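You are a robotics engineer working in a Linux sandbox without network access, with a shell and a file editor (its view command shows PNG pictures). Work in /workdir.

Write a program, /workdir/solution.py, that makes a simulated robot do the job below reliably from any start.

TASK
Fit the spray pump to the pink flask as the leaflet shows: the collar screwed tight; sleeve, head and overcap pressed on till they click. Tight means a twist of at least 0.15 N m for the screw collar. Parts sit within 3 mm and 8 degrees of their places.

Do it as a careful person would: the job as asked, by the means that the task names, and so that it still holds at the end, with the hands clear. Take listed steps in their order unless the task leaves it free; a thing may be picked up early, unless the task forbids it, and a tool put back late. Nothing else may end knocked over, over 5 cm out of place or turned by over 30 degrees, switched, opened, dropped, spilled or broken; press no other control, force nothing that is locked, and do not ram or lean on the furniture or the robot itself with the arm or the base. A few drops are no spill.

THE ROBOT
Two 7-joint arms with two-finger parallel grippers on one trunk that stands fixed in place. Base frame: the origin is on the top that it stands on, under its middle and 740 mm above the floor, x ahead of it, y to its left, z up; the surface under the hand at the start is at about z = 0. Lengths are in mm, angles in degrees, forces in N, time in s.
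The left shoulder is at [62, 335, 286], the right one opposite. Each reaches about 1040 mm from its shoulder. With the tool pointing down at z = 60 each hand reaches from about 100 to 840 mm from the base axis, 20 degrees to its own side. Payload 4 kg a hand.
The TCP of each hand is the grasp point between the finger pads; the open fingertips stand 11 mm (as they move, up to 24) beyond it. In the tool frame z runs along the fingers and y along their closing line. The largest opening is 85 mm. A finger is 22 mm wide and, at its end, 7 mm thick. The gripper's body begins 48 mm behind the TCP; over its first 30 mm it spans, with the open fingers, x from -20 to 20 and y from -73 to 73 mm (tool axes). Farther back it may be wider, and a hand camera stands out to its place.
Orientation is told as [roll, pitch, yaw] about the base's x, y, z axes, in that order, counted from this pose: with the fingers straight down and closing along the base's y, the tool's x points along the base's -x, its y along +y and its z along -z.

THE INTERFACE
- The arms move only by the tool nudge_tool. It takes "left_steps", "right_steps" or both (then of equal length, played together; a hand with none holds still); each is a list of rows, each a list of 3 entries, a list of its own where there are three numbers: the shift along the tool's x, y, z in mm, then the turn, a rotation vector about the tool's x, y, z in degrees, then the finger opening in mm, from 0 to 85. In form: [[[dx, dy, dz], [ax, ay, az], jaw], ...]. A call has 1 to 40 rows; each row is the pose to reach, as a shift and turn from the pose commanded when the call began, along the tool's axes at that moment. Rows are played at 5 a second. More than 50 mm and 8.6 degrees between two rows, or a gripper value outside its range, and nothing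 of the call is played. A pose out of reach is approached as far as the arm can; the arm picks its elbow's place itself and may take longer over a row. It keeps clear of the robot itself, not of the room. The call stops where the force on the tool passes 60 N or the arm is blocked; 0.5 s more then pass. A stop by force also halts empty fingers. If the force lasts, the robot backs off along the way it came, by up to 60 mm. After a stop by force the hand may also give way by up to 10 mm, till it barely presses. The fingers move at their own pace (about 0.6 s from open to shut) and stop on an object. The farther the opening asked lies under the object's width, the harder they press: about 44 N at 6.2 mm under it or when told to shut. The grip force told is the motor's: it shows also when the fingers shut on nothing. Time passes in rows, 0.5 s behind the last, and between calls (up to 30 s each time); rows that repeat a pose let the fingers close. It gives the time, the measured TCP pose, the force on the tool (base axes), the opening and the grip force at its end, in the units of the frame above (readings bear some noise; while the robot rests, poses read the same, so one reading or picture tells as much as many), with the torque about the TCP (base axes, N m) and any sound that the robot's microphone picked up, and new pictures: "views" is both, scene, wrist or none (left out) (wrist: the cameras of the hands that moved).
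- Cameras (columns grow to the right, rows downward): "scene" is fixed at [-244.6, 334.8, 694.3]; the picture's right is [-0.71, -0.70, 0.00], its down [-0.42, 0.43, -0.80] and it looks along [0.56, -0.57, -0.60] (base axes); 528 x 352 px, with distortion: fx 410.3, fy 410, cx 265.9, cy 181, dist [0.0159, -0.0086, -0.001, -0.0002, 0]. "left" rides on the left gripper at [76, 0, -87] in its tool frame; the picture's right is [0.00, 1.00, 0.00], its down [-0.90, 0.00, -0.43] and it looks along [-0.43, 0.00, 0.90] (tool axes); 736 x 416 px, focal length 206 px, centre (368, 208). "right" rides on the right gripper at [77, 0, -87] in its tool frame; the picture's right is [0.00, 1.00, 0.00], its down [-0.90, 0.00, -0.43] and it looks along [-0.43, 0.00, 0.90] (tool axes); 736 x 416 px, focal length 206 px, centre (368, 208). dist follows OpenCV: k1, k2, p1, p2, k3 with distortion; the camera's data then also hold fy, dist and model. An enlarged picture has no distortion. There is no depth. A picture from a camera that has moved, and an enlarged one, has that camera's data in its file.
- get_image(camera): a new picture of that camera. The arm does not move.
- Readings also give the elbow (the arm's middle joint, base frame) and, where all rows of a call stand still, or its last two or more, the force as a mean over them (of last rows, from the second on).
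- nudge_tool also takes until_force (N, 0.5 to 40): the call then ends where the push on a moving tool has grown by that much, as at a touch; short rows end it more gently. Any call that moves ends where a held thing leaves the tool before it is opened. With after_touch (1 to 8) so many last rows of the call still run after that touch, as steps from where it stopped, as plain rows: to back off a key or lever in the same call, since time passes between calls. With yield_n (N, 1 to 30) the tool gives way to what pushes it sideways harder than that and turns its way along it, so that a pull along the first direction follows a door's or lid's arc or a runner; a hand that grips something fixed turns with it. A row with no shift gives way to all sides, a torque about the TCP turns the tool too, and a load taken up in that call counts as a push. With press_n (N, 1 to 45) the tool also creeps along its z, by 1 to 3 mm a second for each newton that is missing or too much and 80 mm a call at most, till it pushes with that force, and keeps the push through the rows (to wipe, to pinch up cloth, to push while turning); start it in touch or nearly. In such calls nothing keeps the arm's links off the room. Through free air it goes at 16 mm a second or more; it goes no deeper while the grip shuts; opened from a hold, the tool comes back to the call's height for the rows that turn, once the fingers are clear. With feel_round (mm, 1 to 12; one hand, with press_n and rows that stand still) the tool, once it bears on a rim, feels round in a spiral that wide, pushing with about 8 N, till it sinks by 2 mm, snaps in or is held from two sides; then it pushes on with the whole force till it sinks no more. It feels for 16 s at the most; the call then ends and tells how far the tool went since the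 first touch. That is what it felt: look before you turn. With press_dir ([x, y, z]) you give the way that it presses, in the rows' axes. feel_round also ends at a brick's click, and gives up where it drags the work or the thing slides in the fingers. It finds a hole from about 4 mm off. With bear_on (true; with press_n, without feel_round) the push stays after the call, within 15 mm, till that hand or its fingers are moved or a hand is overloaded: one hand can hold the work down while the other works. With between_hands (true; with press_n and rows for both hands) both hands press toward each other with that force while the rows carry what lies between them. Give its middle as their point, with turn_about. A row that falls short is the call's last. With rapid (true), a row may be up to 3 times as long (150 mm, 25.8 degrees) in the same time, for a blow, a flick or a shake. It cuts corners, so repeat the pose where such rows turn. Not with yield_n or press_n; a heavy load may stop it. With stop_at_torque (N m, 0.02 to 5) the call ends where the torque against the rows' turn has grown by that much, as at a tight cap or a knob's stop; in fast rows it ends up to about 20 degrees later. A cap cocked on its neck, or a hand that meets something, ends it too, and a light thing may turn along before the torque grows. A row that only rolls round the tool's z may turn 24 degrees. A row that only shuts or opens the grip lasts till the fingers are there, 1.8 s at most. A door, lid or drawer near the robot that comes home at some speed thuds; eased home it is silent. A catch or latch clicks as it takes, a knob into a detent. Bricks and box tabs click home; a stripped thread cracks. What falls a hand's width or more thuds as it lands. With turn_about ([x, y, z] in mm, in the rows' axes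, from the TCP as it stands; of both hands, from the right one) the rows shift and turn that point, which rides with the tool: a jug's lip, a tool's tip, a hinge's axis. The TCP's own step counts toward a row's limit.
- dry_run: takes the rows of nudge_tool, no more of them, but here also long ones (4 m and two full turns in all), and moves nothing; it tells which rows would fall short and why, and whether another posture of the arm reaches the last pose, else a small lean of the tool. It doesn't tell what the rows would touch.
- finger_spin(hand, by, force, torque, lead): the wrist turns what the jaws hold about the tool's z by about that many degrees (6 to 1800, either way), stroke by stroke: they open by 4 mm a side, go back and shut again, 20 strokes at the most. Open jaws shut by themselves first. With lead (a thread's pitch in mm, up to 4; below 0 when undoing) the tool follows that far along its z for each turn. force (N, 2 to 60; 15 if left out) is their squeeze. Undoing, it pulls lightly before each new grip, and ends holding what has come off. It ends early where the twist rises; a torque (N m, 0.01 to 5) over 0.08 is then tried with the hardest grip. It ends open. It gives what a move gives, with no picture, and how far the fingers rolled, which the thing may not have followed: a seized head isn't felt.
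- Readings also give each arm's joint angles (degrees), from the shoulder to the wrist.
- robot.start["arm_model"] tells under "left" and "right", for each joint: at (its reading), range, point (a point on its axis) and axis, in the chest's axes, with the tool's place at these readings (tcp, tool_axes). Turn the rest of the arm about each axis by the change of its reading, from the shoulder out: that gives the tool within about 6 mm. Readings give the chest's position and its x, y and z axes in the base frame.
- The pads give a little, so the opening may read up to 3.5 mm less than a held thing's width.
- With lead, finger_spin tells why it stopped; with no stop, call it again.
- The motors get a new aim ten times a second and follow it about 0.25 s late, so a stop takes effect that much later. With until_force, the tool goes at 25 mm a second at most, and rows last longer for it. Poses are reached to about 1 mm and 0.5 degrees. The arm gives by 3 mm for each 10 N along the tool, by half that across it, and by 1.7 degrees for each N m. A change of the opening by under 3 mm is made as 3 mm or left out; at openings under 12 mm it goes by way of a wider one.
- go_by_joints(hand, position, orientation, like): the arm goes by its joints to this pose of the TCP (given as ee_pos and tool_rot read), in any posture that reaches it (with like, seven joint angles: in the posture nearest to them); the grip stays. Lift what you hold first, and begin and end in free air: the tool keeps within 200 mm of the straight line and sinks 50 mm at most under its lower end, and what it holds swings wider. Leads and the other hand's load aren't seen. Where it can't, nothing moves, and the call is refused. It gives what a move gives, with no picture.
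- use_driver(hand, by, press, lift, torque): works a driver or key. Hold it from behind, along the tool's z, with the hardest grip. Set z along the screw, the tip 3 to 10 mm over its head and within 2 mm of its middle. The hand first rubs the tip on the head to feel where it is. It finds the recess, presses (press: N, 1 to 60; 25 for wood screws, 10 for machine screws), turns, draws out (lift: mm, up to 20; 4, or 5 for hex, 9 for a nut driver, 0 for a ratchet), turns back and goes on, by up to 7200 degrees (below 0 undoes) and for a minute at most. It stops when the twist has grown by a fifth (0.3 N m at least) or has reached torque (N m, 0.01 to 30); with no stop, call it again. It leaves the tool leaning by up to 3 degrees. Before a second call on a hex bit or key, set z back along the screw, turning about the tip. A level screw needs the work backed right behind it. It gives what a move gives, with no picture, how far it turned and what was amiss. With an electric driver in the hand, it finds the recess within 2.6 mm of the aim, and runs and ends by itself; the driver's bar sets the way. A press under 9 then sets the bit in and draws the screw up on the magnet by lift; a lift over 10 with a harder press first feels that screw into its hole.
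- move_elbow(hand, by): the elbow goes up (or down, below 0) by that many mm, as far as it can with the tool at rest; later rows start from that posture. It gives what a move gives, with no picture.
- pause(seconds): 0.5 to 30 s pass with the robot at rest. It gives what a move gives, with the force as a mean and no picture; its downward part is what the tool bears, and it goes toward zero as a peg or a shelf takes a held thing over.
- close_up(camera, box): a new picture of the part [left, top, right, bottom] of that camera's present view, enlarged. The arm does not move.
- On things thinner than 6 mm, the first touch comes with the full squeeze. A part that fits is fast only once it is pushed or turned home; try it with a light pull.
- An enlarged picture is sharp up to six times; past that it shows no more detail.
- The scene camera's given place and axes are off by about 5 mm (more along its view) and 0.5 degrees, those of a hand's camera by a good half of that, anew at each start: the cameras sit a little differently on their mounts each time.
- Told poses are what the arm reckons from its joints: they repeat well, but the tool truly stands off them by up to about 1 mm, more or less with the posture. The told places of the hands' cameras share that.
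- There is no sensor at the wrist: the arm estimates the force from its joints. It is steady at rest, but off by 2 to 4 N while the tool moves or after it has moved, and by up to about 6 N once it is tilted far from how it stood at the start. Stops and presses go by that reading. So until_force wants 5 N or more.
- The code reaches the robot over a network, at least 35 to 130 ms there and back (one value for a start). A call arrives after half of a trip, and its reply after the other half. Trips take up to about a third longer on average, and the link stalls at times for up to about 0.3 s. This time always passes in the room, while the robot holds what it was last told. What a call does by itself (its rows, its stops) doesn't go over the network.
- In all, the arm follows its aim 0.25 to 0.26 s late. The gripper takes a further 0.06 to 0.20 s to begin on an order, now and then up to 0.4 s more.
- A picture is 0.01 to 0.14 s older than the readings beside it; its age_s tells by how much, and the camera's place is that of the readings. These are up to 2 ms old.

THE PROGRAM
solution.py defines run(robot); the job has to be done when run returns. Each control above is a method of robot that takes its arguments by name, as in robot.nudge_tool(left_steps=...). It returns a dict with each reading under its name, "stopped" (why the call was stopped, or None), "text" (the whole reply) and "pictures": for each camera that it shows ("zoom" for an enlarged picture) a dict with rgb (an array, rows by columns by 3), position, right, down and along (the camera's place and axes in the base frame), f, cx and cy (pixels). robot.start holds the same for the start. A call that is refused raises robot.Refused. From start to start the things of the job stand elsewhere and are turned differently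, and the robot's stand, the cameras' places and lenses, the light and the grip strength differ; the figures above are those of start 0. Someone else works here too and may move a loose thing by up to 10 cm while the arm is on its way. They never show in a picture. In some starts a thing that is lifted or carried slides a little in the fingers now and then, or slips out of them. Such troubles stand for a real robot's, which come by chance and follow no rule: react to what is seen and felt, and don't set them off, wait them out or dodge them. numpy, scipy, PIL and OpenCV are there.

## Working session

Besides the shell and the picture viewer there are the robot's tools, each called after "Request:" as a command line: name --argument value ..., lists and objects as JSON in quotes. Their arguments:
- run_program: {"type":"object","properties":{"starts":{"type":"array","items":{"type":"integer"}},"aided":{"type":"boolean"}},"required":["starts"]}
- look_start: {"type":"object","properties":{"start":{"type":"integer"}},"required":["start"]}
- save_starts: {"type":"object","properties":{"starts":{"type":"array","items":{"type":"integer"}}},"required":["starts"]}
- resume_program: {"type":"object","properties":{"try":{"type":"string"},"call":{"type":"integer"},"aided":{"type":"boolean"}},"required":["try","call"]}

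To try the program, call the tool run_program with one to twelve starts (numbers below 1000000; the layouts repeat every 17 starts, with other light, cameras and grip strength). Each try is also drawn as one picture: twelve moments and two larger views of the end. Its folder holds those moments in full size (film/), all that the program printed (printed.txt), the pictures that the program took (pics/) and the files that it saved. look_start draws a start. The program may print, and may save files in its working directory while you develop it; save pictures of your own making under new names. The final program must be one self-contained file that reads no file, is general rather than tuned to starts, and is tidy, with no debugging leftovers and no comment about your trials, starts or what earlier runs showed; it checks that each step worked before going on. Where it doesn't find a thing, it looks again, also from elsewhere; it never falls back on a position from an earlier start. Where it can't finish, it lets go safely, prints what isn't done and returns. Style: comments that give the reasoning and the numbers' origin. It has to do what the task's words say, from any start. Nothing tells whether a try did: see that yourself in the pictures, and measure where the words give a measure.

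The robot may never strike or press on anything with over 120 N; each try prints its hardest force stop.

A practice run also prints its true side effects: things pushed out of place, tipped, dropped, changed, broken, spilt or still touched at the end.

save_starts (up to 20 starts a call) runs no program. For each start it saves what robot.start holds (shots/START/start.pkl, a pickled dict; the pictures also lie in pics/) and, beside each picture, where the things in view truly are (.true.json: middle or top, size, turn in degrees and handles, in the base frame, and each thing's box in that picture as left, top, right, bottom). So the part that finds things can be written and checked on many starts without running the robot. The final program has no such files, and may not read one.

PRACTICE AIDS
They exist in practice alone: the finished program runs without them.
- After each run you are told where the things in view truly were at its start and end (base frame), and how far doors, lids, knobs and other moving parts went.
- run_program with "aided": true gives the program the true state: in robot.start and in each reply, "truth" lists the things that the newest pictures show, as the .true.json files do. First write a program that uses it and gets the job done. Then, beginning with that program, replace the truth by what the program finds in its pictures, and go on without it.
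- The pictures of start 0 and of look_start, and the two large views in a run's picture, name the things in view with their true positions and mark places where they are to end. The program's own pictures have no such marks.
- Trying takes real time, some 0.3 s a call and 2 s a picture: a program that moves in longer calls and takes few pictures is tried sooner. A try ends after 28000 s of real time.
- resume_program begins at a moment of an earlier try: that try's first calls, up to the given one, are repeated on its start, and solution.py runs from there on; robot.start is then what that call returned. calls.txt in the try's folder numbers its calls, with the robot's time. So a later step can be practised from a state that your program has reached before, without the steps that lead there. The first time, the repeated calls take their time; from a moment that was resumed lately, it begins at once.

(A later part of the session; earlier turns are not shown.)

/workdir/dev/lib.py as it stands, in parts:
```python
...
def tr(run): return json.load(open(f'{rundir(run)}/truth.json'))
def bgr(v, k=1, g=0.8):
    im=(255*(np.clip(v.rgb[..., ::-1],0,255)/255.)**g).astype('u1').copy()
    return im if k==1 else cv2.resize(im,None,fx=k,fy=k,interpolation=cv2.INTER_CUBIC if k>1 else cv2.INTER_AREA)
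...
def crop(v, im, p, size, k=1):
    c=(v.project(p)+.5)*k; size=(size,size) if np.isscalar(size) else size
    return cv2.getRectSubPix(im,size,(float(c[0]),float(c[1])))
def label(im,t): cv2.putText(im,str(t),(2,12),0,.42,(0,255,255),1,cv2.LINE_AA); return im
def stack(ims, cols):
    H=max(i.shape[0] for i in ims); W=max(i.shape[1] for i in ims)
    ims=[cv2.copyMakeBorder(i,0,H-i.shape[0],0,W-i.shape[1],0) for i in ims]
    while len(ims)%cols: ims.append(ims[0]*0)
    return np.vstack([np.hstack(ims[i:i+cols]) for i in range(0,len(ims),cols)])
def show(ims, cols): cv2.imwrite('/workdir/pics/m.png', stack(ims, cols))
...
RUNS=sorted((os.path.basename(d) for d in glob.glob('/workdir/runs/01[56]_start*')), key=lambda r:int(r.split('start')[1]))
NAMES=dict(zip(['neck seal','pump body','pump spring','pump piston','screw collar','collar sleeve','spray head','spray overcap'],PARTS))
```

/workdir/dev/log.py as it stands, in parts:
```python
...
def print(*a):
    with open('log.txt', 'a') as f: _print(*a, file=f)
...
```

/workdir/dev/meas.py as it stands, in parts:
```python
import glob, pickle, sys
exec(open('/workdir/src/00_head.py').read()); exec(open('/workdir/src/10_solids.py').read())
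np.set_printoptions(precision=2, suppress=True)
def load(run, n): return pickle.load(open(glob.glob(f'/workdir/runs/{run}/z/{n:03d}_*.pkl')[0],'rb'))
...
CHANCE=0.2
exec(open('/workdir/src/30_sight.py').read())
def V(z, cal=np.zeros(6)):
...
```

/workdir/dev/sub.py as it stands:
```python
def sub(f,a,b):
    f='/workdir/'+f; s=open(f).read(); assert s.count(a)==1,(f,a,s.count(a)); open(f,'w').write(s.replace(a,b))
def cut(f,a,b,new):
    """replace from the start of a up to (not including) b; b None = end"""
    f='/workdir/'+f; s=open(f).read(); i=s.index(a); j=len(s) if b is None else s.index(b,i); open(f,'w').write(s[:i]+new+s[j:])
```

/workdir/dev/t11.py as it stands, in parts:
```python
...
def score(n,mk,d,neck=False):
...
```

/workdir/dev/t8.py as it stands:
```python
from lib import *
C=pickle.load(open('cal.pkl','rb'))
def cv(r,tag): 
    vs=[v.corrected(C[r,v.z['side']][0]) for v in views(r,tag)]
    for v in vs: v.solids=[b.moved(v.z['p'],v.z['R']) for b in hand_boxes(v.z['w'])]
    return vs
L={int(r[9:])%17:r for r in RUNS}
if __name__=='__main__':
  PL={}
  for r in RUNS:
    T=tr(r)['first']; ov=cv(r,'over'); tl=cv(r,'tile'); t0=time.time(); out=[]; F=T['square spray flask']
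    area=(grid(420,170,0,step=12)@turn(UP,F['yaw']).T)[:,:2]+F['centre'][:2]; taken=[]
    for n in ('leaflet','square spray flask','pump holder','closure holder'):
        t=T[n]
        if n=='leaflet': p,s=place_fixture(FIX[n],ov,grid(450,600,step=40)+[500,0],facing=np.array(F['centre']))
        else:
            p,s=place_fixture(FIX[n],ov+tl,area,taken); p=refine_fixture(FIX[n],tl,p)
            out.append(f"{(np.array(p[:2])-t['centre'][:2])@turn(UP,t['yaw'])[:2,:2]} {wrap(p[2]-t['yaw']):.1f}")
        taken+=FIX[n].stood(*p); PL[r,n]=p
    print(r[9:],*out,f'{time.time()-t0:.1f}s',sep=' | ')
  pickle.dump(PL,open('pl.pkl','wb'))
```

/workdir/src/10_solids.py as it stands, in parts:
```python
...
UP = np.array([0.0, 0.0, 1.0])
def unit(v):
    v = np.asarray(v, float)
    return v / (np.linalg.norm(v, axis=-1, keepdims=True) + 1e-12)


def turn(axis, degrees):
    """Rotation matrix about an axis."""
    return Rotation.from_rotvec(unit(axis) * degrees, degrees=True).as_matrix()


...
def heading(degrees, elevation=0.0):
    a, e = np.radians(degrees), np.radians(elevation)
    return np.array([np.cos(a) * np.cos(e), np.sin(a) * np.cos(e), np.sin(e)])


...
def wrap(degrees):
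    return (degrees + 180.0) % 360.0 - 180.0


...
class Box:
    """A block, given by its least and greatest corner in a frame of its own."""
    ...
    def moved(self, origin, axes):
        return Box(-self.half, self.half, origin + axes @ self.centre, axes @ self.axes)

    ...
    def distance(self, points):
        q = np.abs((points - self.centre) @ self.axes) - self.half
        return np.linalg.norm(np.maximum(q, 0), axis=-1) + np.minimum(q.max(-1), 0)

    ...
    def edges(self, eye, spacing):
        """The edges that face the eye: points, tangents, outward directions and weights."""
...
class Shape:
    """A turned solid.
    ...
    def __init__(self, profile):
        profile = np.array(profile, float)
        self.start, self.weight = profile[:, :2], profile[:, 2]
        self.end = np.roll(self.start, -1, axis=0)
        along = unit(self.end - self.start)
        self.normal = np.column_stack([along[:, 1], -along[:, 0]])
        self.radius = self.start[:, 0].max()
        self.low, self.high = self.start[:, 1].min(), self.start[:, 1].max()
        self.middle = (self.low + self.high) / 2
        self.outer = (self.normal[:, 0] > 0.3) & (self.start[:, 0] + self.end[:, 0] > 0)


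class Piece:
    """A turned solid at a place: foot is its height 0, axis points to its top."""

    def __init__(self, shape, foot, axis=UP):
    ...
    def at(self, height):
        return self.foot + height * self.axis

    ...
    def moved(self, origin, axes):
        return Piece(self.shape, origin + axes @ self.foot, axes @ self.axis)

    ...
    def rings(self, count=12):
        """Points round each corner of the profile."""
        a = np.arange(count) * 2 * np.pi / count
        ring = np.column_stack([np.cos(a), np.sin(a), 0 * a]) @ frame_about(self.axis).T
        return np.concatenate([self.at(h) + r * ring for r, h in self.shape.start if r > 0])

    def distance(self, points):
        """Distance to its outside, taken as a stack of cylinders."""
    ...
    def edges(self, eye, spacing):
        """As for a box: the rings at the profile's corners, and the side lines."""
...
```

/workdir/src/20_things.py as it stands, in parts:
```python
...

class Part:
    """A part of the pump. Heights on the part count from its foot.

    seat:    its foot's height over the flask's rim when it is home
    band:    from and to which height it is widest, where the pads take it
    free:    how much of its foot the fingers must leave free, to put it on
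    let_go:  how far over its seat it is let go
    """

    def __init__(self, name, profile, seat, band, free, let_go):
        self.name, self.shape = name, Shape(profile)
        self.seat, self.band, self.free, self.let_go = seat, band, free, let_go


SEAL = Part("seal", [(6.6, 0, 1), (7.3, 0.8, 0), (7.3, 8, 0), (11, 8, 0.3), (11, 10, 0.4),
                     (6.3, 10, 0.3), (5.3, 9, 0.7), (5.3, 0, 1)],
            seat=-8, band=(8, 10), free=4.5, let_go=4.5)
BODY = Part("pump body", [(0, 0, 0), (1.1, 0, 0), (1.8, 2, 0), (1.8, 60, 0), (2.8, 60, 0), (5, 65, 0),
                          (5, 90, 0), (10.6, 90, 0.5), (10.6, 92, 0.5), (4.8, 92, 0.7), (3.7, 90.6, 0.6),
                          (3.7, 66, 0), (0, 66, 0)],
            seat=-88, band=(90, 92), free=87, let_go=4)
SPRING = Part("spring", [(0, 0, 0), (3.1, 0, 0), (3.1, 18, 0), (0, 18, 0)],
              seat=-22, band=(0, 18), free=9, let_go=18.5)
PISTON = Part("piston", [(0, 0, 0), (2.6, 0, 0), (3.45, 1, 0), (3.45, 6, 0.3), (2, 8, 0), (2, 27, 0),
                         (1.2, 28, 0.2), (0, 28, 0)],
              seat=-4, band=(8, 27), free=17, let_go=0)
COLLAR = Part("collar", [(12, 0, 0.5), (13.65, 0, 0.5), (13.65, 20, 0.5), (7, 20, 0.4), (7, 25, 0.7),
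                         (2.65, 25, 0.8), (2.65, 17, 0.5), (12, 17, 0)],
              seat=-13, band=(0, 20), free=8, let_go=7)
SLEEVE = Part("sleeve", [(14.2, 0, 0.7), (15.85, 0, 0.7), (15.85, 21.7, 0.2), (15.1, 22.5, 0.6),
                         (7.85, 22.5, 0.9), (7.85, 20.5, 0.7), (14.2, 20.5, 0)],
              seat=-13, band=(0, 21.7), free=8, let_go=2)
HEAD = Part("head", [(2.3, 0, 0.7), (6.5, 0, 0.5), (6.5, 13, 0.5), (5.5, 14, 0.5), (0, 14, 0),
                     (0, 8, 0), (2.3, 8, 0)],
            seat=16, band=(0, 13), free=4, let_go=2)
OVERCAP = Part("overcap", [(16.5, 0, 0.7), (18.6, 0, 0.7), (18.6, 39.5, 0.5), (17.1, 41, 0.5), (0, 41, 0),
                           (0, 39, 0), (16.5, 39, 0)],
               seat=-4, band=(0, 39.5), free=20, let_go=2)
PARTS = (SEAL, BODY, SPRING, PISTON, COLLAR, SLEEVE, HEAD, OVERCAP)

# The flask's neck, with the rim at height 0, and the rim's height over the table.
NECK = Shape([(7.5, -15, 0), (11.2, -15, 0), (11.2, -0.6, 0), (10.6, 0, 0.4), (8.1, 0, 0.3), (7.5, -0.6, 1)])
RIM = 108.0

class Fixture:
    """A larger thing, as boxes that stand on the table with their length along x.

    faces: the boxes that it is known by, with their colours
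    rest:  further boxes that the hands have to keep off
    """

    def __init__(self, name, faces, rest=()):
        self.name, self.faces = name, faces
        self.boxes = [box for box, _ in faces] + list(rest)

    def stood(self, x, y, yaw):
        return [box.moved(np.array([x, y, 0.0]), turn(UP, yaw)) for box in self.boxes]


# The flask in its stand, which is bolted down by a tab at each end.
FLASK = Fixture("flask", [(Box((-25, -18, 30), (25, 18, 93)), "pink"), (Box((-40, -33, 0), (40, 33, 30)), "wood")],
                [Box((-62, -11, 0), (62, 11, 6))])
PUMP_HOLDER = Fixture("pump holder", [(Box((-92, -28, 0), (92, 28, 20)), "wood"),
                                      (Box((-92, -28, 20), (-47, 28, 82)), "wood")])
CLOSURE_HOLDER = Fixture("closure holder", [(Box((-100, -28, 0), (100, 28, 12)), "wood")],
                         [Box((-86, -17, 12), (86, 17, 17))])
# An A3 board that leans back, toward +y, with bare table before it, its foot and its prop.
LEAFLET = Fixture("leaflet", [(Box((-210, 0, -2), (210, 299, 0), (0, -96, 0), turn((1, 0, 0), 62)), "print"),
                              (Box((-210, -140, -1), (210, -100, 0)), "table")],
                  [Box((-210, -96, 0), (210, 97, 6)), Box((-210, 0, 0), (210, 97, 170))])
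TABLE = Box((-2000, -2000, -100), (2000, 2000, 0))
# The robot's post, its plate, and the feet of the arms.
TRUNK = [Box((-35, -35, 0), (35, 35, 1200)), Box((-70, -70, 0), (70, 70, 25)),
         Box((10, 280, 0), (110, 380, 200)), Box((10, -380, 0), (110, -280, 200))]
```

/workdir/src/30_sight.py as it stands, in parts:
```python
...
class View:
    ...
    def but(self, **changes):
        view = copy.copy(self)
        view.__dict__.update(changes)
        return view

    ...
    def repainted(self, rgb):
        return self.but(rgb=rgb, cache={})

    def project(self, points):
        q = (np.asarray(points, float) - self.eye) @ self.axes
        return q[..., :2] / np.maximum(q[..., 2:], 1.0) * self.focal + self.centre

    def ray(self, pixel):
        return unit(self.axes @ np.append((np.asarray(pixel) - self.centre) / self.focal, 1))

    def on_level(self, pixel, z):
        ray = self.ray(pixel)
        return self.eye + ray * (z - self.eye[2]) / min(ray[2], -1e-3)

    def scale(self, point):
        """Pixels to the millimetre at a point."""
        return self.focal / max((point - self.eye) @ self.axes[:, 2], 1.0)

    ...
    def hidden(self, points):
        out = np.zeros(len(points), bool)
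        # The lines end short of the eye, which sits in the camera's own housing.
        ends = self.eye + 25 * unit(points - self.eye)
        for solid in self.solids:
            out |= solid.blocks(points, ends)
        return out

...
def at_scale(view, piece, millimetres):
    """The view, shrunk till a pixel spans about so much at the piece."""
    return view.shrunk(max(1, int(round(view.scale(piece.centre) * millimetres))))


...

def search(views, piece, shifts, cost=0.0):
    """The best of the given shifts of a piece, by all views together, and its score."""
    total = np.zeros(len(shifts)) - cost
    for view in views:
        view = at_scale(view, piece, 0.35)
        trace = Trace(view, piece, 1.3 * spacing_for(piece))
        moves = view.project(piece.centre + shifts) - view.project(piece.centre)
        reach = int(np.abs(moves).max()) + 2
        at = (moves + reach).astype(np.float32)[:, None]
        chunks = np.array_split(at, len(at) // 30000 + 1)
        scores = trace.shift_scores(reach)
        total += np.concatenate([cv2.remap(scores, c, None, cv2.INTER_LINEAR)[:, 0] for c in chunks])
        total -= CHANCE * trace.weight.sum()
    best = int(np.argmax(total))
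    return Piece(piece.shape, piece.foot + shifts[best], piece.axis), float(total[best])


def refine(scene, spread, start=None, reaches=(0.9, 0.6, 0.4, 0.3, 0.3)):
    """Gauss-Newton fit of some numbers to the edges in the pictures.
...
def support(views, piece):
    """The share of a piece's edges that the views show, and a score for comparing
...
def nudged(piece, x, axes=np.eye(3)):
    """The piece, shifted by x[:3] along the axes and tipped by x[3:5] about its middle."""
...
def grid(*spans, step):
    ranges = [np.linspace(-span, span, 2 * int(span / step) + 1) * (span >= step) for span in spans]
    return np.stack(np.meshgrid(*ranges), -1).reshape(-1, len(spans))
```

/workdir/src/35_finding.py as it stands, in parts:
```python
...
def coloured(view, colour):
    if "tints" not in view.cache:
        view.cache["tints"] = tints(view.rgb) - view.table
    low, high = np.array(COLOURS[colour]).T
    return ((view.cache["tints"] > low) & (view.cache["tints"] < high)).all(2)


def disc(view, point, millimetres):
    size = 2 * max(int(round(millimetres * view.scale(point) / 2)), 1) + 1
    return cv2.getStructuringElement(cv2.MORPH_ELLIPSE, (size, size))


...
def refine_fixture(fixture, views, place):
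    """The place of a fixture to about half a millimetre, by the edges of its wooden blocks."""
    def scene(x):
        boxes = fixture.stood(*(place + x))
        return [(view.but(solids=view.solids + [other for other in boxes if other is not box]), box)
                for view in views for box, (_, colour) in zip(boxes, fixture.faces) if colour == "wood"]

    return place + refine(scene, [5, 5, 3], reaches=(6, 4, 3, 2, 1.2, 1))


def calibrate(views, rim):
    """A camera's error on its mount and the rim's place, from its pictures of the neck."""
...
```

View /workdir/pics/m.png

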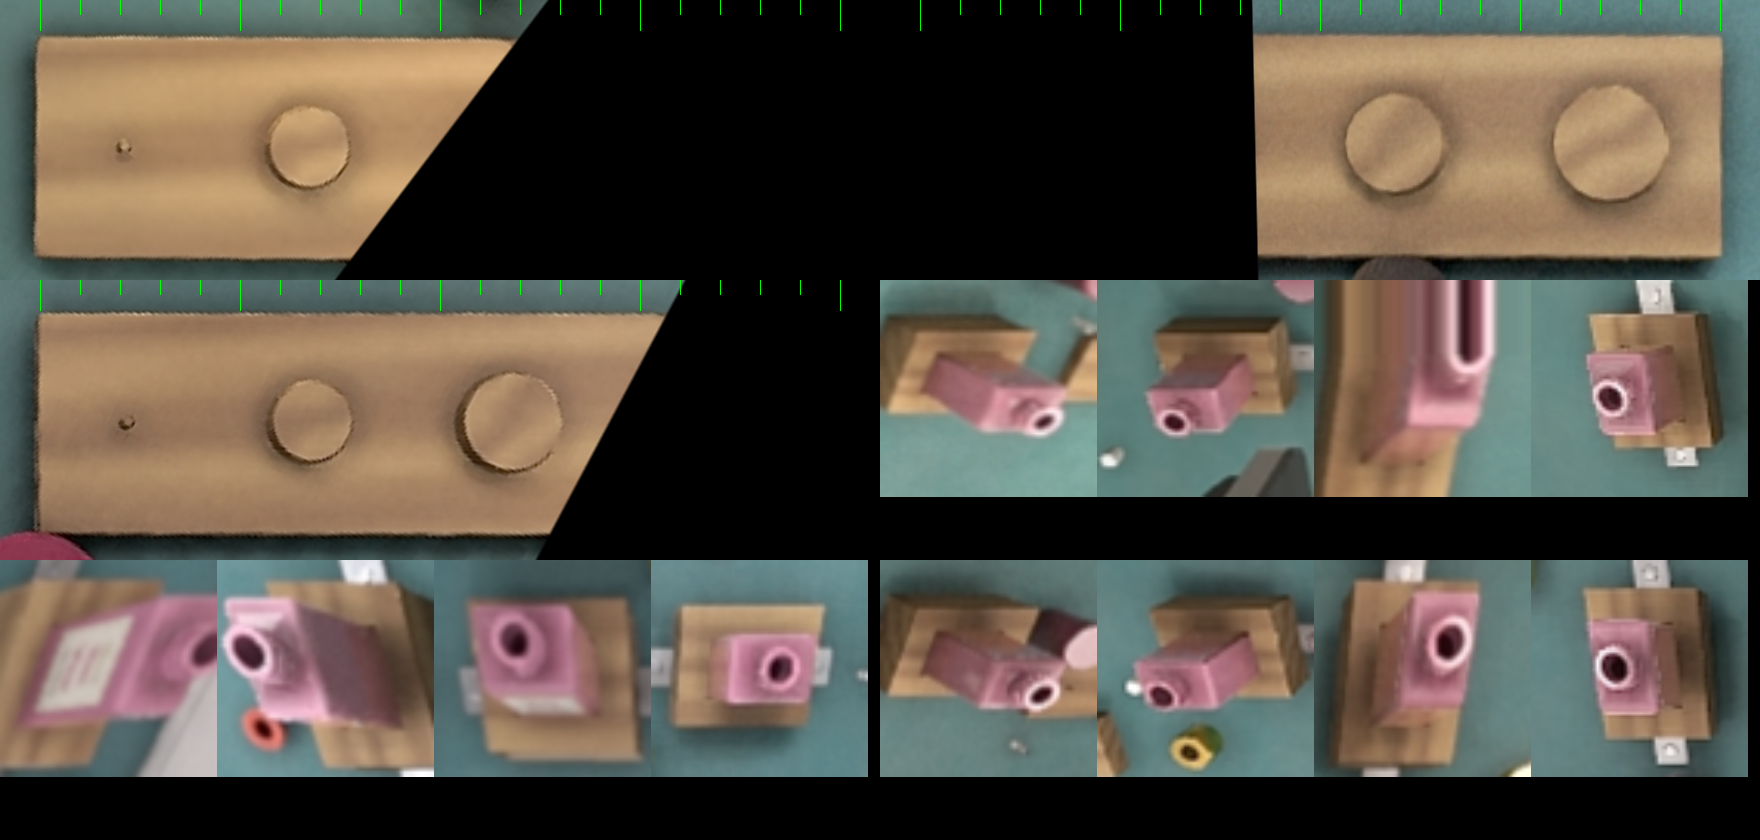

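```bash
cd /workdir/dev && python3 - <<'E'
from sub import *
cut('src/20_things.py','# The flask in its stand','# An A3','''# The flask in its stand, which is bolted down by a tab at each end.
FLASK = Fixture("flask", [(Box((-25, -18, 36), (25, 18, 93)), "pink"), (Box((-45, -36, 0), (45, 36, 36)), "wood")],
                [Box((-66, -12, 0), (66, 12, 7))])
PUMP_HOLDER = Fixture("pump holder", [(Box((-92, -28, 0), (92, 28, 20)), "wood"),
                                      (Box((-92, -28, 20), (-46, 28, 82)), "wood")])
CLOSURE_HOLDER = Fixture("closure holder", [(Box((-100, -28, 0), (100, 28, 12)), "wood")],
                         [Box((-87, -14.5, 12), (87, 14.5, 17))])
''')
sub('src/20_things.py','[Box((-210, -96, 0), (210, 97, 6)), Box((-210, 0, 0), (210, 97, 170))]','[Box((-210, -96, 0), (210, 97, 6)), Box((-210, 0, 0), (210, 97, 170))]')
E
python3 t8.py | cut -c1-110; python3 -c "
from t8 import *
print(tr(L[2])['first']['spray head'])"
cat > t12.py <<'E'
from t8 import *
PL=pickle.load(open('pl.pkl','rb'))
ims=[]
for l in (3,12,7):
    r=L[l]
    for v in cv(r,'tile')[1:7]:
        im=bgr(v); m=~coloured(v,'table')&~coloured(v,'wood')
        for c,col in (('grey',(128,128,128)),('white',(255,255,255)),('black',(0,0,0)),('red',(0,0,255)),('crimson',(255,0,255)),('gold',(0,255,255)),('blue',(255,0,0))):
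            k=coloured(v,c); im[k]=col; m&=~k
        im[m]=(0,255,0)
        ims.append(cv2.resize(im,None,fx=.62,fy=.62,interpolation=cv2.INTER_AREA))
show(ims,4)
E
python3 t12.py
```

```text
17 | [-0.15 -0.19] -179.4 | [ 0.59 -0.87] -0.3 | [-0.23  0.96] 179.9 | 4.5s
18 | [-0.21  0.44] 0.1 | [0.13 0.54] -0.3 | [-0.83  0.52] -180.0 | 4.4s
19 | [-0.55 -1.6 ] 0.6 | [ 0.09 -2.41] -0.7 | [-2.92 -1.33] -0.2 | 5.2s
20 | [-0.32 -0.2 ] -0.2 | [-1.18  1.34] 0.1 | [-0.17 -0.89] 179.9 | 5.0s
21 | [-0.63  0.15] 0.2 | [ 1.64 -0.48] -0.5 | [-0.43  0.22] 0.1 | 5.0s
22 | [1.04 0.79] -0.1 | [1.05 0.61] -2.7 | [0.56 0.59] 0.2 | 4.9s
23 | [-0.97  0.  ] 178.9 | [-1.21  0.08] -0.2 | [ 0.36 -0.16] 179.9 | 4.6s
24 | [1.01 0.01] -0.0 | [0.68 0.57] 0.2 | [ 1.13 -0.39] 0.0 | 4.8s
25 | [-0.44  0.07] -0.1 | [-1.3   1.18] -0.1 | [0.3  0.17] 0.0 | 4.6s
26 | [0.1  0.61] -0.2 | [0.31 1.52] 0.1 | [0.31 0.07] -0.0 | 4.8s
27 | [-0.38  0.04] 0.3 | [-0.85 -0.65] 0.3 | [0.21 0.6 ] 0.2 | 4.5s
28 | [-0.57  0.21] 0.1 | [-0.22 -0.26] 0.1 | [-0.97  0.09] 0.4 | 4.5s
29 | [ 0.49 -0.3 ] 0.3 | [ 4.62 -2.25] -0.4 | [ 0.76 -0.41] -0.5 | 4.6s
30 | [ 0.09 -0.58] -0.0 | [ 0.03 -0.35] 0.2 | [ 0.07 -0.37] 0.1 | 4.5s
31 | [0.68 0.73] 0.1 | [-0.24  1.  ] 0.0 | [1.67 0.4 ] 179.6 | 4.6s
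32 | [ 0.51 -0.58] 1.9 | [-1.51 -0.86] -0.2 | [1.56 0.33] -0.4 | 4.5s
33 | [ 0.37 -0.24] -179.9 | [-0.34  0.01] -0.7 | [-0.17 -0.1 ] 0.3 | 4.3s
{'name': 'spray head', 'centre': [193.0, -285.0, 19.0], 'size': [13.0, 13.0, 14.0], 'yaw': -90.0, 'tilt': 0, 'foot_top_z': [12.0, 26.0]}
```

View /workdir/pics/m.png

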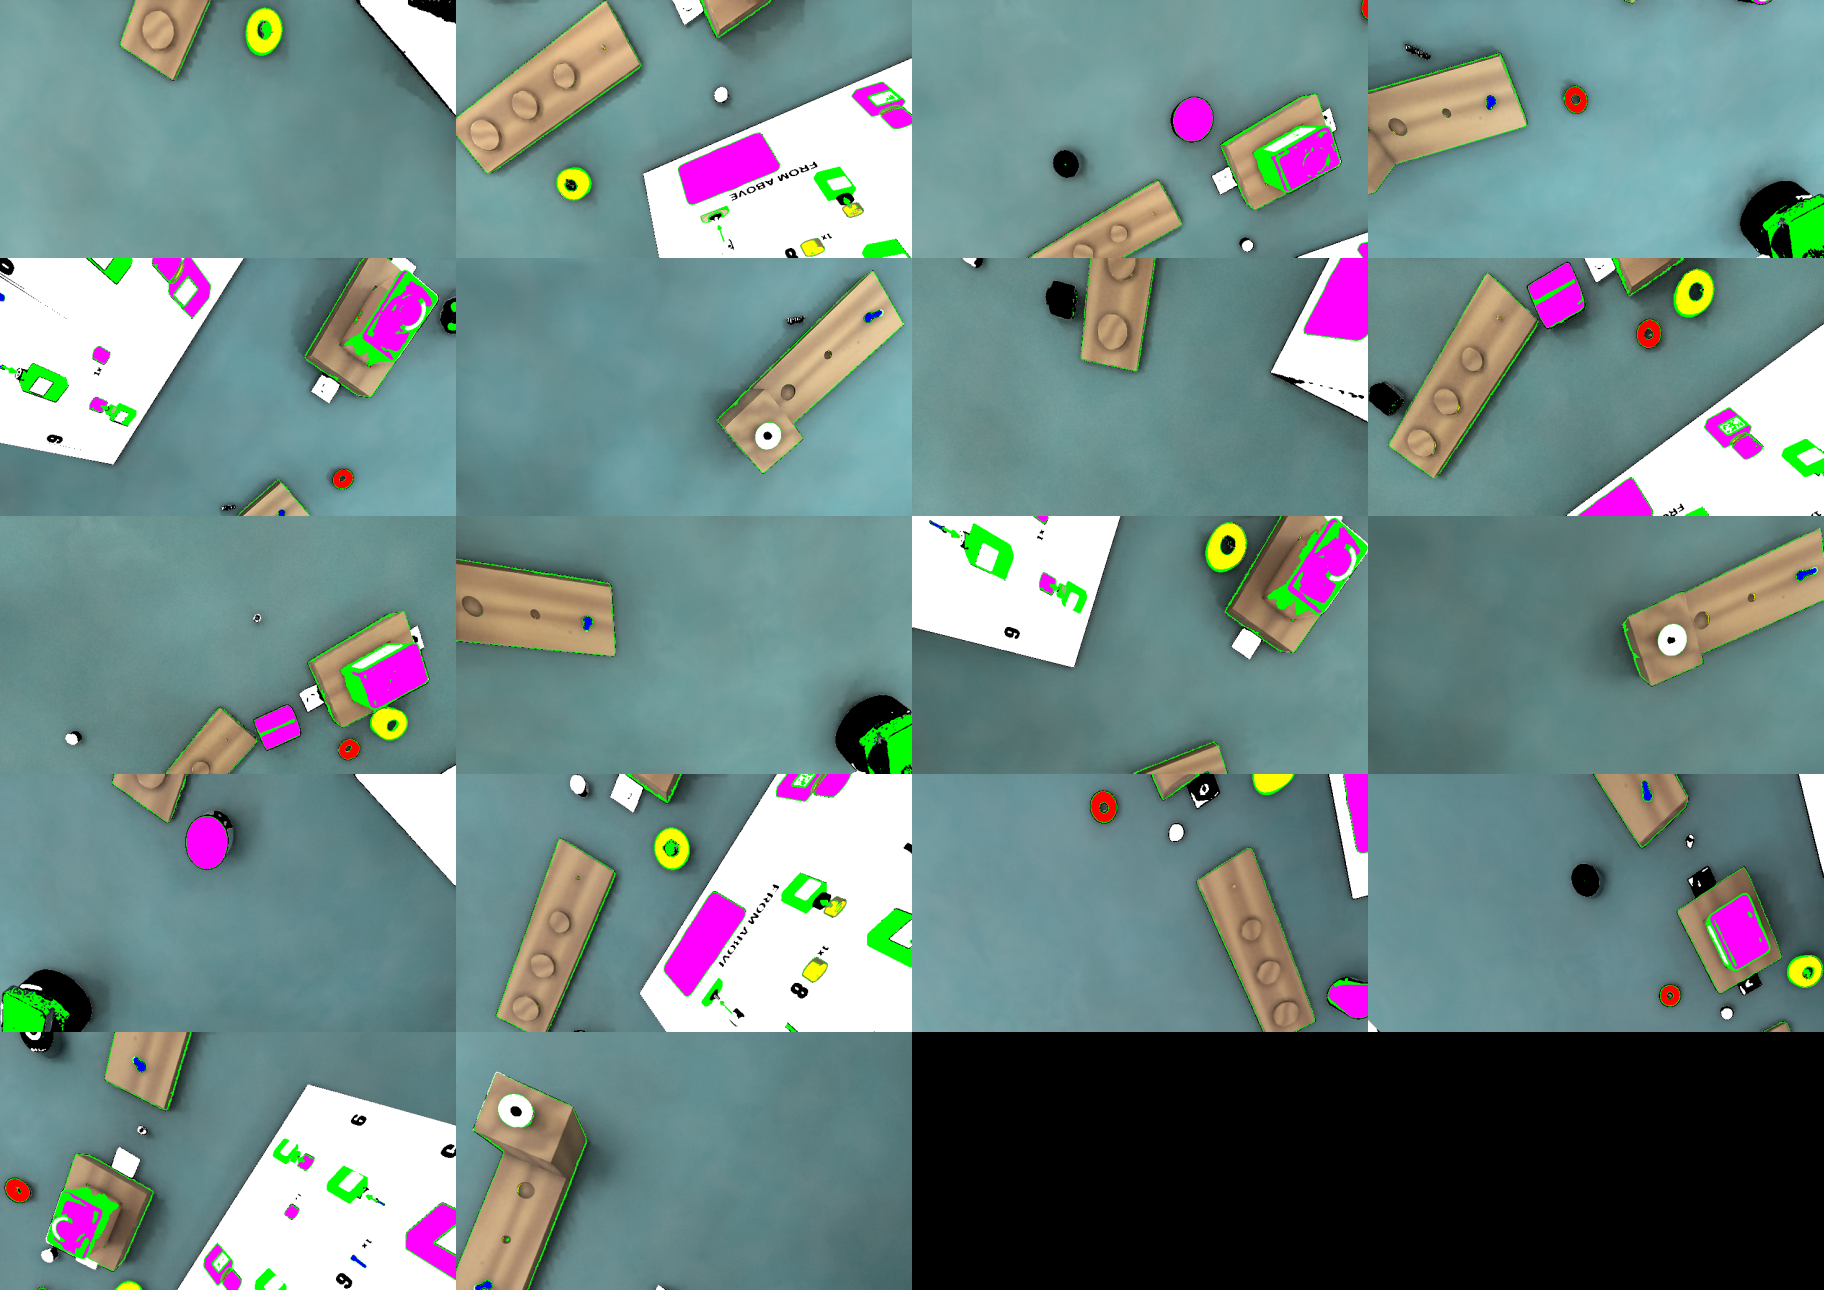

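```bash
cd /workdir/dev && cat > t13.py <<'E'
from t8 import *
ims=[]
for l in (0,3,5,7,9,13):
    r=L[l]; T=tr(r)['first']; c=np.array(T['pump spring']['centre'])
    for v in cv(r,'spring'):
        s=v.scale(c); g=np.sqrt(v.rgb.astype('f4')+4); d=disc(v,c,2.6)
        th=(cv2.morphologyEx(g,cv2.MORPH_CLOSE,d)-cv2.morphologyEx(g,cv2.MORPH_OPEN,d))
        g=cv2.GaussianBlur(g,(0,0),1.0)
        th=(cv2.morphologyEx(g,cv2.MORPH_CLOSE,d)-cv2.morphologyEx(g,cv2.MORPH_OPEN,d))
        a=crop(v,bgr(v),c,(150,180)); b=crop(v,np.clip(th*60,0,255).astype('u1'),c,(150,180))
        ims.append(label(np.hstack([a,b]),f'{l} {s:.1f}'))
show(ims,6)
E
python3 t13.py
```

```text
(no output)
```

View /workdir/pics/m.png

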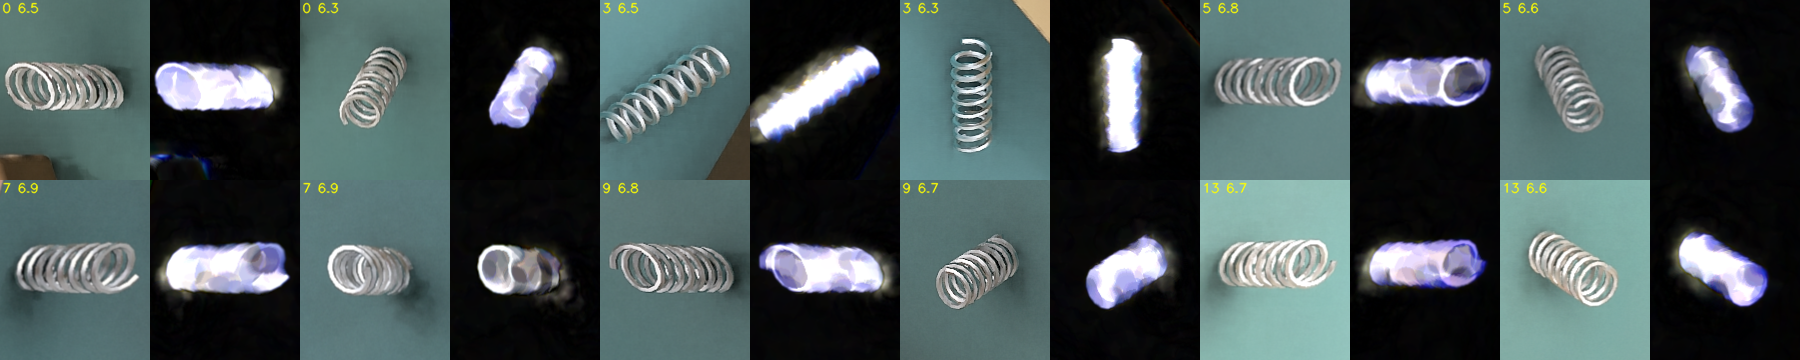

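```bash
cd /workdir/dev && python3 - <<'E'
from sub import *
# parts: colour, several grips
cut('src/20_things.py','class Part:','# The flask\'s neck','''class Part:
    """A part of the pump. Heights on the part count from its foot.

    seat:    its foot's height over the flask's rim when it is home
    bands:   from and to which height the pads can take it, the best first
    free:    how much of its foot the fingers must leave free, to put it on
    let_go:  how far over its seat it is let go
    """

    def __init__(self, name, colour, profile, seat, bands, free, let_go):
        self.name, self.colour, self.shape = name, colour, Shape(profile)
        self.seat, self.bands, self.free, self.let_go = seat, bands, free, let_go


SEAL = Part("seal", "red",
            [(6.6, 0, 1), (7.3, 0.8, 0), (7.3, 8, 0), (11, 8, 0.3), (11, 10, 0.4),
             (6.3, 10, 0.3), (5.3, 9, 0.7), (5.3, 0, 1)],
            seat=-8, bands=[(8, 10), (0.8, 8)], free=4.5, let_go=4.5)
BODY = Part("pump body", "white",
            [(0, 0, 0), (1.1, 0, 0), (1.8, 2, 0), (1.8, 60, 0), (2.8, 60, 0), (5, 65, 0), (5, 90, 0),
             (10.6, 90, 0.5), (10.6, 92, 0.5), (4.8, 92, 0.7), (3.7, 90.6, 0.6), (3.7, 66, 0), (0, 66, 0)],
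            seat=-88, bands=[(90, 92), (65, 90)], free=66, let_go=4)
SPRING = Part("spring", "grey", [(0, 0, 0), (3.1, 0, 0), (3.1, 18, 0), (0, 18, 0)],
              seat=-22, bands=[(0, 18)], free=9, let_go=18.5)
PISTON = Part("piston", "blue",
              [(0, 0, 0), (2.6, 0, 0), (3.45, 1, 0), (3.45, 6, 0.3), (2, 8, 0), (2, 27, 0),
               (1.2, 28, 0.2), (0, 28, 0)],
              seat=-4, bands=[(8, 27)], free=14, let_go=0)
COLLAR = Part("collar", "black",
              [(12, 0, 0.5), (13.65, 0, 0.5), (13.65, 20, 0.5), (7, 20, 0.4), (7, 25, 0.7),
               (2.65, 25, 0.8), (2.65, 17, 0.5), (12, 17, 0)],
              seat=-13, bands=[(0, 20)], free=4, let_go=7)
SLEEVE = Part("sleeve", "gold",
              [(14.2, 0, 0.7), (15.85, 0, 0.7), (15.85, 21.7, 0.2), (15.1, 22.5, 0.6),
               (7.85, 22.5, 0.9), (7.85, 20.5, 0.7), (14.2, 20.5, 0)],
              seat=-13, bands=[(0, 21.7)], free=5, let_go=2)
HEAD = Part("head", "white",
            [(2.3, 0, 0.7), (6.5, 0, 0.5), (6.5, 13, 0.5), (5.5, 14, 0.5), (0, 14, 0), (0, 8, 0), (2.3, 8, 0)],
            seat=16, bands=[(0, 13)], free=2, let_go=2)
OVERCAP = Part("overcap", "crimson",
               [(16.5, 0, 0.7), (18.6, 0, 0.7), (18.6, 39.5, 0.5), (17.1, 41, 0.5), (0, 41, 0),
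                (0, 39, 0), (16.5, 39, 0)],
               seat=-4, bands=[(0, 39.5)], free=5, let_go=2)
PARTS = (SEAL, BODY, SPRING, PISTON, COLLAR, SLEEVE, HEAD, OVERCAP)

''')
cut('src/20_things.py','class Fixture:','TABLE = ','''class Fixture:
    """A larger thing, as boxes that stand on the table with their length along x.

    faces:   the boxes that it is known by, with their colours
    rest:    further boxes that the hands have to keep off
    floors:  how high the floors of its sockets lie
    """

    def __init__(self, name, faces, rest=(), floors=()):
        self.name, self.faces, self.floors = name, faces, floors
        self.boxes = [box for box, _ in faces] + list(rest)

    def stood(self, x, y, yaw):
        return [box.moved(np.array([x, y, 0.0]), turn(UP, yaw)) for box in self.boxes]


# The flask in its stand, which is bolted down by a tab at each end.
FLASK = Fixture("flask", [(Box((-25, -18, 36), (25, 18, 93)), "pink"), (Box((-45, -36, 0), (45, 36, 36)), "wood")],
                [Box((-66, -12, 0), (66, 12, 7))])
PUMP_HOLDER = Fixture("pump holder", [(Box((-92, -28, 0), (92, 28, 20)), "wood"),
                                      (Box((-92, -28, 20), (-46, 28, 82)), "wood")], floors=(8, 16))
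CLOSURE_HOLDER = Fixture("closure holder", [(Box((-100, -28, 0), (100, 28, 12)), "wood")],
                         [Box((-87, -14.5, 12), (87, 14.5, 17))])
HOLDERS = (PUMP_HOLDER, CLOSURE_HOLDER)
# An A3 board that leans back, toward +y, with bare table before it; then its foot and its prop.
LEAFLET = Fixture("leaflet", [(Box((-210, 0, -2), (210, 299, 0), (0, -96, 0), turn((1, 0, 0), 62)), "print"),
                              (Box((-210, -140, -1), (210, -100, 0)), "table")],
                  [Box((-210, -96, 0), (210, 97, 6)), Box((-210, 0, 0), (210, 97, 170))])
''')
sub('src/10_solids.py','''        self.middle = (self.low + self.high) / 2
''','')
sub('src/10_solids.py','''        self.outer = (self.normal[:, 0] > 0.3) & (self.start[:, 0] + self.end[:, 0] > 0)
''','''        self.outer = (self.normal[:, 0] > 0.3) & (self.start[:, 0] + self.end[:, 0] > 0)
        # The area of its side view, and that area's middle height.
        (r0, h0), (r1, h1) = self.start[self.outer].T, self.end[self.outer].T
        strips = (r0 + r1) * (h1 - h0)
        self.area, self.middle = strips.sum(), strips @ (h0 + h1) / 2 / strips.sum()
''')
sub('src/35_finding.py','''    def scene(x):
        boxes = fixture.stood(*(place + x))
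        return [(view.but(solids=view.solids + [other for other in boxes if other is not box]), box)
                for view in views for box, (_, colour) in zip(boxes, fixture.faces) if colour == "wood"]

    return place + refine(scene, [5, 5, 3], reaches=(6, 4, 3, 2, 1.2, 1))
''','''    def scene(x):
        boxes = fixture.stood(*(place + x))
        return [(view.but(solids=view.solids + [other for other in boxes if other is not box]), box)
                for view in views for box, (_, colour) in zip(boxes, fixture.faces)
                if colour in ("wood", "print")]

    reaches = (50, 25, 12, 6, 3) if fixture is LEAFLET else (6, 4, 3, 2, 1.2, 1)
    return place + refine(scene, [reaches[0], reaches[0], 3], reaches=reaches)
''')
sub('src/35_finding.py','by the edges of its wooden blocks','by its plain, straight edges')
E
cat > ../src/37_parts.py <<'E'


def blobs(view, part, wood):
    """Where the part's colour shows, as pairs of a misfit in size and a point.
    Whatever lies on the view's solids is left out, and wood may bear the part."""
    height, width = view.rgb.shape[:2]
    if "covered" not in view.cache:
        pixels = np.stack(np.meshgrid(np.arange(2, width, 4), np.arange(2, height, 4)), -1)
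        covered = view.hidden(view.on_level(pixels.reshape(-1, 2), 1)).reshape(pixels.shape[:2])
        covered = cv2.dilate(covered.astype(np.uint8), np.ones((3, 3), np.uint8))
        view.cache["covered"] = cv2.resize(covered, (width, height), interpolation=cv2.INTER_NEAREST) > 0
    mask = (coloured(view, part.colour) & ~view.cache["covered"]).astype(np.uint8)
    # Close the gaps between the spring's turns, then wipe out the fringes of edges.
    brush = disc(view, view.on_level((width / 2, height / 2), 0), 2.5)
    mask = cv2.morphologyEx(cv2.morphologyEx(mask, cv2.MORPH_CLOSE, brush), cv2.MORPH_OPEN, brush)
    _, _, stats, middles = cv2.connectedComponentsWithStats(mask)
    shape, found = part.shape, []
    for area, pixel in zip(stats[1:, cv2.CC_STAT_AREA], middles[1:]):
        above = min(shape.radius, shape.middle)
        sight = view.on_level(pixel, np.arange(100, above, -1.0)[:, None])
        borne = [box.distance(sight - above * UP) < 0 for box in wood]
        point = sight[np.argmax(np.any(borne + [np.arange(len(sight)) == len(sight) - 1], axis=0))]
        size = area / view.scale(point) ** 2 * (view.ray(pixel) @ view.axes[:, 2])
        misfit = abs(np.log(size / np.sqrt(shape.area * np.pi * shape.radius ** 2)))
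        if misfit < 2:
            found.append((misfit, point))
    return found


def sightings(views, parts, wood):
    """For each part, the places where it may be, the likeliest first."""
    places = {}
    # White and grey also show in the glare and shade of other parts, so they come last.
    for part in sorted(parts, key=lambda part: (part.colour == "grey", part.colour == "white")):
        found = [(misfit + 2 * any(np.linalg.norm((point - spots[0])[:2]) < other.shape.radius + 8
                                   for other, spots in places.items() if spots), point)
                 for view in views for misfit, point in blobs(view, part, wood)]
        places[part] = []
        for _, point in sorted(found, key=lambda entry: entry[0]):
            if all(np.linalg.norm(point - known) > 20 for known in places[part]):
                places[part].append(point)
    return places


def for_fitting(part, view, point):
    """The view to fit a part in. For the spring, its thin wire is made into a solid."""
    if part is not SPRING:
        return view
    image = cv2.GaussianBlur(np.sqrt(view.rgb.astype(np.float32) + 4), (0, 0), 1.0)
    brush = disc(view, point, 2.6)
    thin = cv2.morphologyEx(image, cv2.MORPH_CLOSE, brush) - cv2.morphologyEx(image, cv2.MORPH_OPEN, brush)
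    return view.repainted((14 * np.tanh(np.linalg.norm(thin, axis=2, keepdims=True) / 4)) ** 2 * np.ones(3))


def settled(views, piece, tilt=4.0):
    """A piece that is about right, fitted to the views."""
    reach = max(piece.size / 25, 0.9)
    x = refine(lambda x: [(view, nudged(piece, x)) for view in views], [2, 2, 1, tilt, tilt],
               reaches=(2 * reach, 1.4 * reach, reach, 0.6, 0.4, 0.3))
    return nudged(piece, x)


def recognise(part, views, point, levels):
    """How the part lies near a point, with its lowest point on one of the levels.
    Gives the answers with their support and score, the best first."""
    shape = part.shape
    views = [for_fitting(part, view, point) for view in views]
    coarse = float(np.clip(Piece(shape, point).size / 45, 0.35, 0.9))
    around = grid(16, 16, 0, step=coarse)

    def answers(axes):
        tried = []
        for axis in axes:
            piece = Piece(shape, point - shape.middle * axis, axis)
            drops = np.array(levels) - piece.rings(24)[:, 2].min()
            shifts = np.concatenate([around + drop * UP for drop in drops])
            tried.append(search(views, piece, shifts, coarse))
        pieces = [settled(views, piece) for piece, _ in sorted(tried, key=lambda entry: -entry[1])[:4]]
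        return sorted(((*support(views, piece), piece) for piece in pieces), key=lambda entry: -entry[1])

    found = answers([UP, -UP])
    if found[0][0] < 0.5 or found[0][2].tilt % 176 > 4:
        # It may lie or lean any way: directions about 11 degrees apart.
        found += answers([heading(bearing, elevation) for elevation in range(-77, 78, 11)
                          for bearing in np.arange(0, 360, 11 / np.cos(np.radians(elevation)))])
    best = max(found, key=lambda entry: entry[1])[2]
    ends = shape.low + shape.high
    flipped = settled(views, Piece(shape, best.at(ends), -best.axis))
    return sorted(found + [(*support(views, flipped), flipped)], key=lambda entry: -entry[1])
E
python3 - <<'E'
from sub import *
sub('src/30_sight.py','''        return unit(self.axes @ np.append((np.asarray(pixel) - self.centre) / self.focal, 1))''','''        return unit((np.asarray(pixel) - self.centre) / self.focal @ self.axes[:, :2].T + self.axes[:, 2])''')
sub('src/30_sight.py','''/ min(ray[2], -1e-3)''','''/ np.minimum(ray[..., 2:], -1e-3)''')
sub('src/30_sight.py','def search(views, piece, shifts, cost=0.0):','def search(views, piece, shifts, coarse=0.35):')
sub('src/30_sight.py','''    """The best of the given shifts of a piece, by all views together, and its score."""
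    total = np.zeros(len(shifts)) - cost
    for view in views:
        view = at_scale(view, piece, 0.35)''','''    """The best of the given shifts of a piece, by all views together, and its score.
    It works on pixels that are coarse mm wide."""
    total = np.zeros(len(shifts))
    for view in views:
        view = at_scale(view, piece, coarse)''')
E
cat > t14.py <<'E'
from t8 import *
PL=pickle.load(open('pl.pkl','rb')); S={}
for r in RUNS:
    T=tr(r)['first']; tl=cv(r,'tile'); t0=time.time(); out=[]
    lf=refine_fixture(LEAFLET,cv(r,'over')+tl,PL[r,'leaflet']); t=T['leaflet']
    out.append(f"{(lf[:2]-t['centre'][:2])@turn(UP,t['yaw'])[:2,:2]} {wrap(lf[2]-t['yaw']):.1f}")
    fl=FLASK.stood(*PL[r,'square spray flask']); wood=PUMP_HOLDER.stood(*PL[r,'pump holder'])+CLOSURE_HOLDER.stood(*PL[r,'closure holder'])+fl[1:2]
    rim=np.append(PL[r,'square spray flask'][:2],RIM)
    for v in tl: v.solids+=TRUNK+[b for b in LEAFLET.stood(*lf) if b.most[2]>1]+[fl[0],fl[2],Piece(NECK,rim)]
    P=sightings(tl,PARTS,wood)
    for n,p in NAMES.items():
        d=[np.linalg.norm(q[:2]-T[n]['centre'][:2]) for q in P[p]]; S[r,n]=P[p]
        out.append(f"{d[0]:.0f}/{len(d)}" if d else p.name+' NONE')
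    print(r[9:],*out,f'{time.time()-t0:.1f}s')
pickle.dump(S,open('sight.pkl','wb'))
E
python3 t14.py
```

```text
17 [-0.95 -0.86] -0.8 2/1 2/3 1/6 3/1 3/1 1/1 4/3 6/1 2.2s
18 [-0.05  9.65] -0.6 1/2 2/8 1/13 1/1 4/8 0/1 1/10 4/1 2.3s
19 [ 0.08 -1.49] 0.5 2/1 2/2 1/7 5/1 5/1 2/1 5/2 6/2 2.2s
20 [-0.82  3.91] 0.7 1/1 461/5 398/10 1/1 4/2 1/1 1/7 3/1 2.3s
21 [0.45 4.41] 1.4 1/1 5/6 3/9 1/1 1/1 2/1 2/6 3/1 2.3s
22 [0.82 7.18] 0.5 1/1 537/8 0/13 2/1 3/2 1/1 2/9 5/1 2.3s
23 [-2.8   7.21] 0.9 1/1 302/6 192/17 1/1 3/3 0/1 3/10 4/1 2.3s
24 [1.11 4.08] 1.1 0/1 2/4 2/14 0/1 2/2 1/1 1/6 5/1 2.2s
25 [-0.02  2.89] 0.5 4/1 0/5 403/7 5/1 3/2 1/1 4/3 4/1 2.2s
26 [-0.67  2.93] -0.6 1/1 516/4 1/7 1/1 2/2 14/1 1/5 1/1 2.4s
27 [-0.62  1.2 ] -0.3 2/1 2/4 1/9 2/1 2/2 1/1 2/5 3/1 2.3s
28 [-0.88  3.07] 0.8 1/1 7/5 1/13 0/1 3/3 2/1 0/5 6/1 2.3s
29 [-1.89  1.2 ] 0.6 0/1 484/3 0/7 4/1 3/1 0/1 4/3 0/1 2.2s
30 [0.03 7.  ] 0.9 2/1 4/6 1/11 1/1 4/1 1/1 1/9 4/1 2.3s
31 [9.22 3.43] 0.6 1/2 4/4 0/13 1/1 1/1 1/1 1/6 2/1 2.3s
32 [-0.12  1.75] 0.4 3/1 4/3 3/11 3/1 2/3 2/1 3/3 5/1 2.3s
33 [-0.98  1.71] 0.1 1/1 3/3 2/7 1/1 2/2 0/1 4/3 4/1 2.3s
```

```bash
cd /workdir/dev && cat > t15.py <<'E'
from t8 import *
S=pickle.load(open('sight.pkl','rb')); ims=[]
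for r in [RUNS[i] for i in (3,5,6,8,9,12)]:
    T=tr(r)['first']; tl=cv(r,'tile')
    for n,k in (('pump body',4),('pump spring',10)):
        for q in (S[r,n]+[None]*10)[:k]:
            if q is None: ims.append(np.zeros((128,128,3),'u1')); continue
            v=min(tl,key=lambda v:np.abs((v.project(q)-[368,208])/[368,208]).max())
            ok=np.linalg.norm(q[:2]-T[n]['centre'][:2])<15
            ims.append(label(crop(v,bgr(v),q,128),n[5:7]+('*' if ok else '')+f' {q[0]:.0f},{q[1]:.0f}'))
show(ims,14)
E
python3 t15.py
```

```text
(no output)
```

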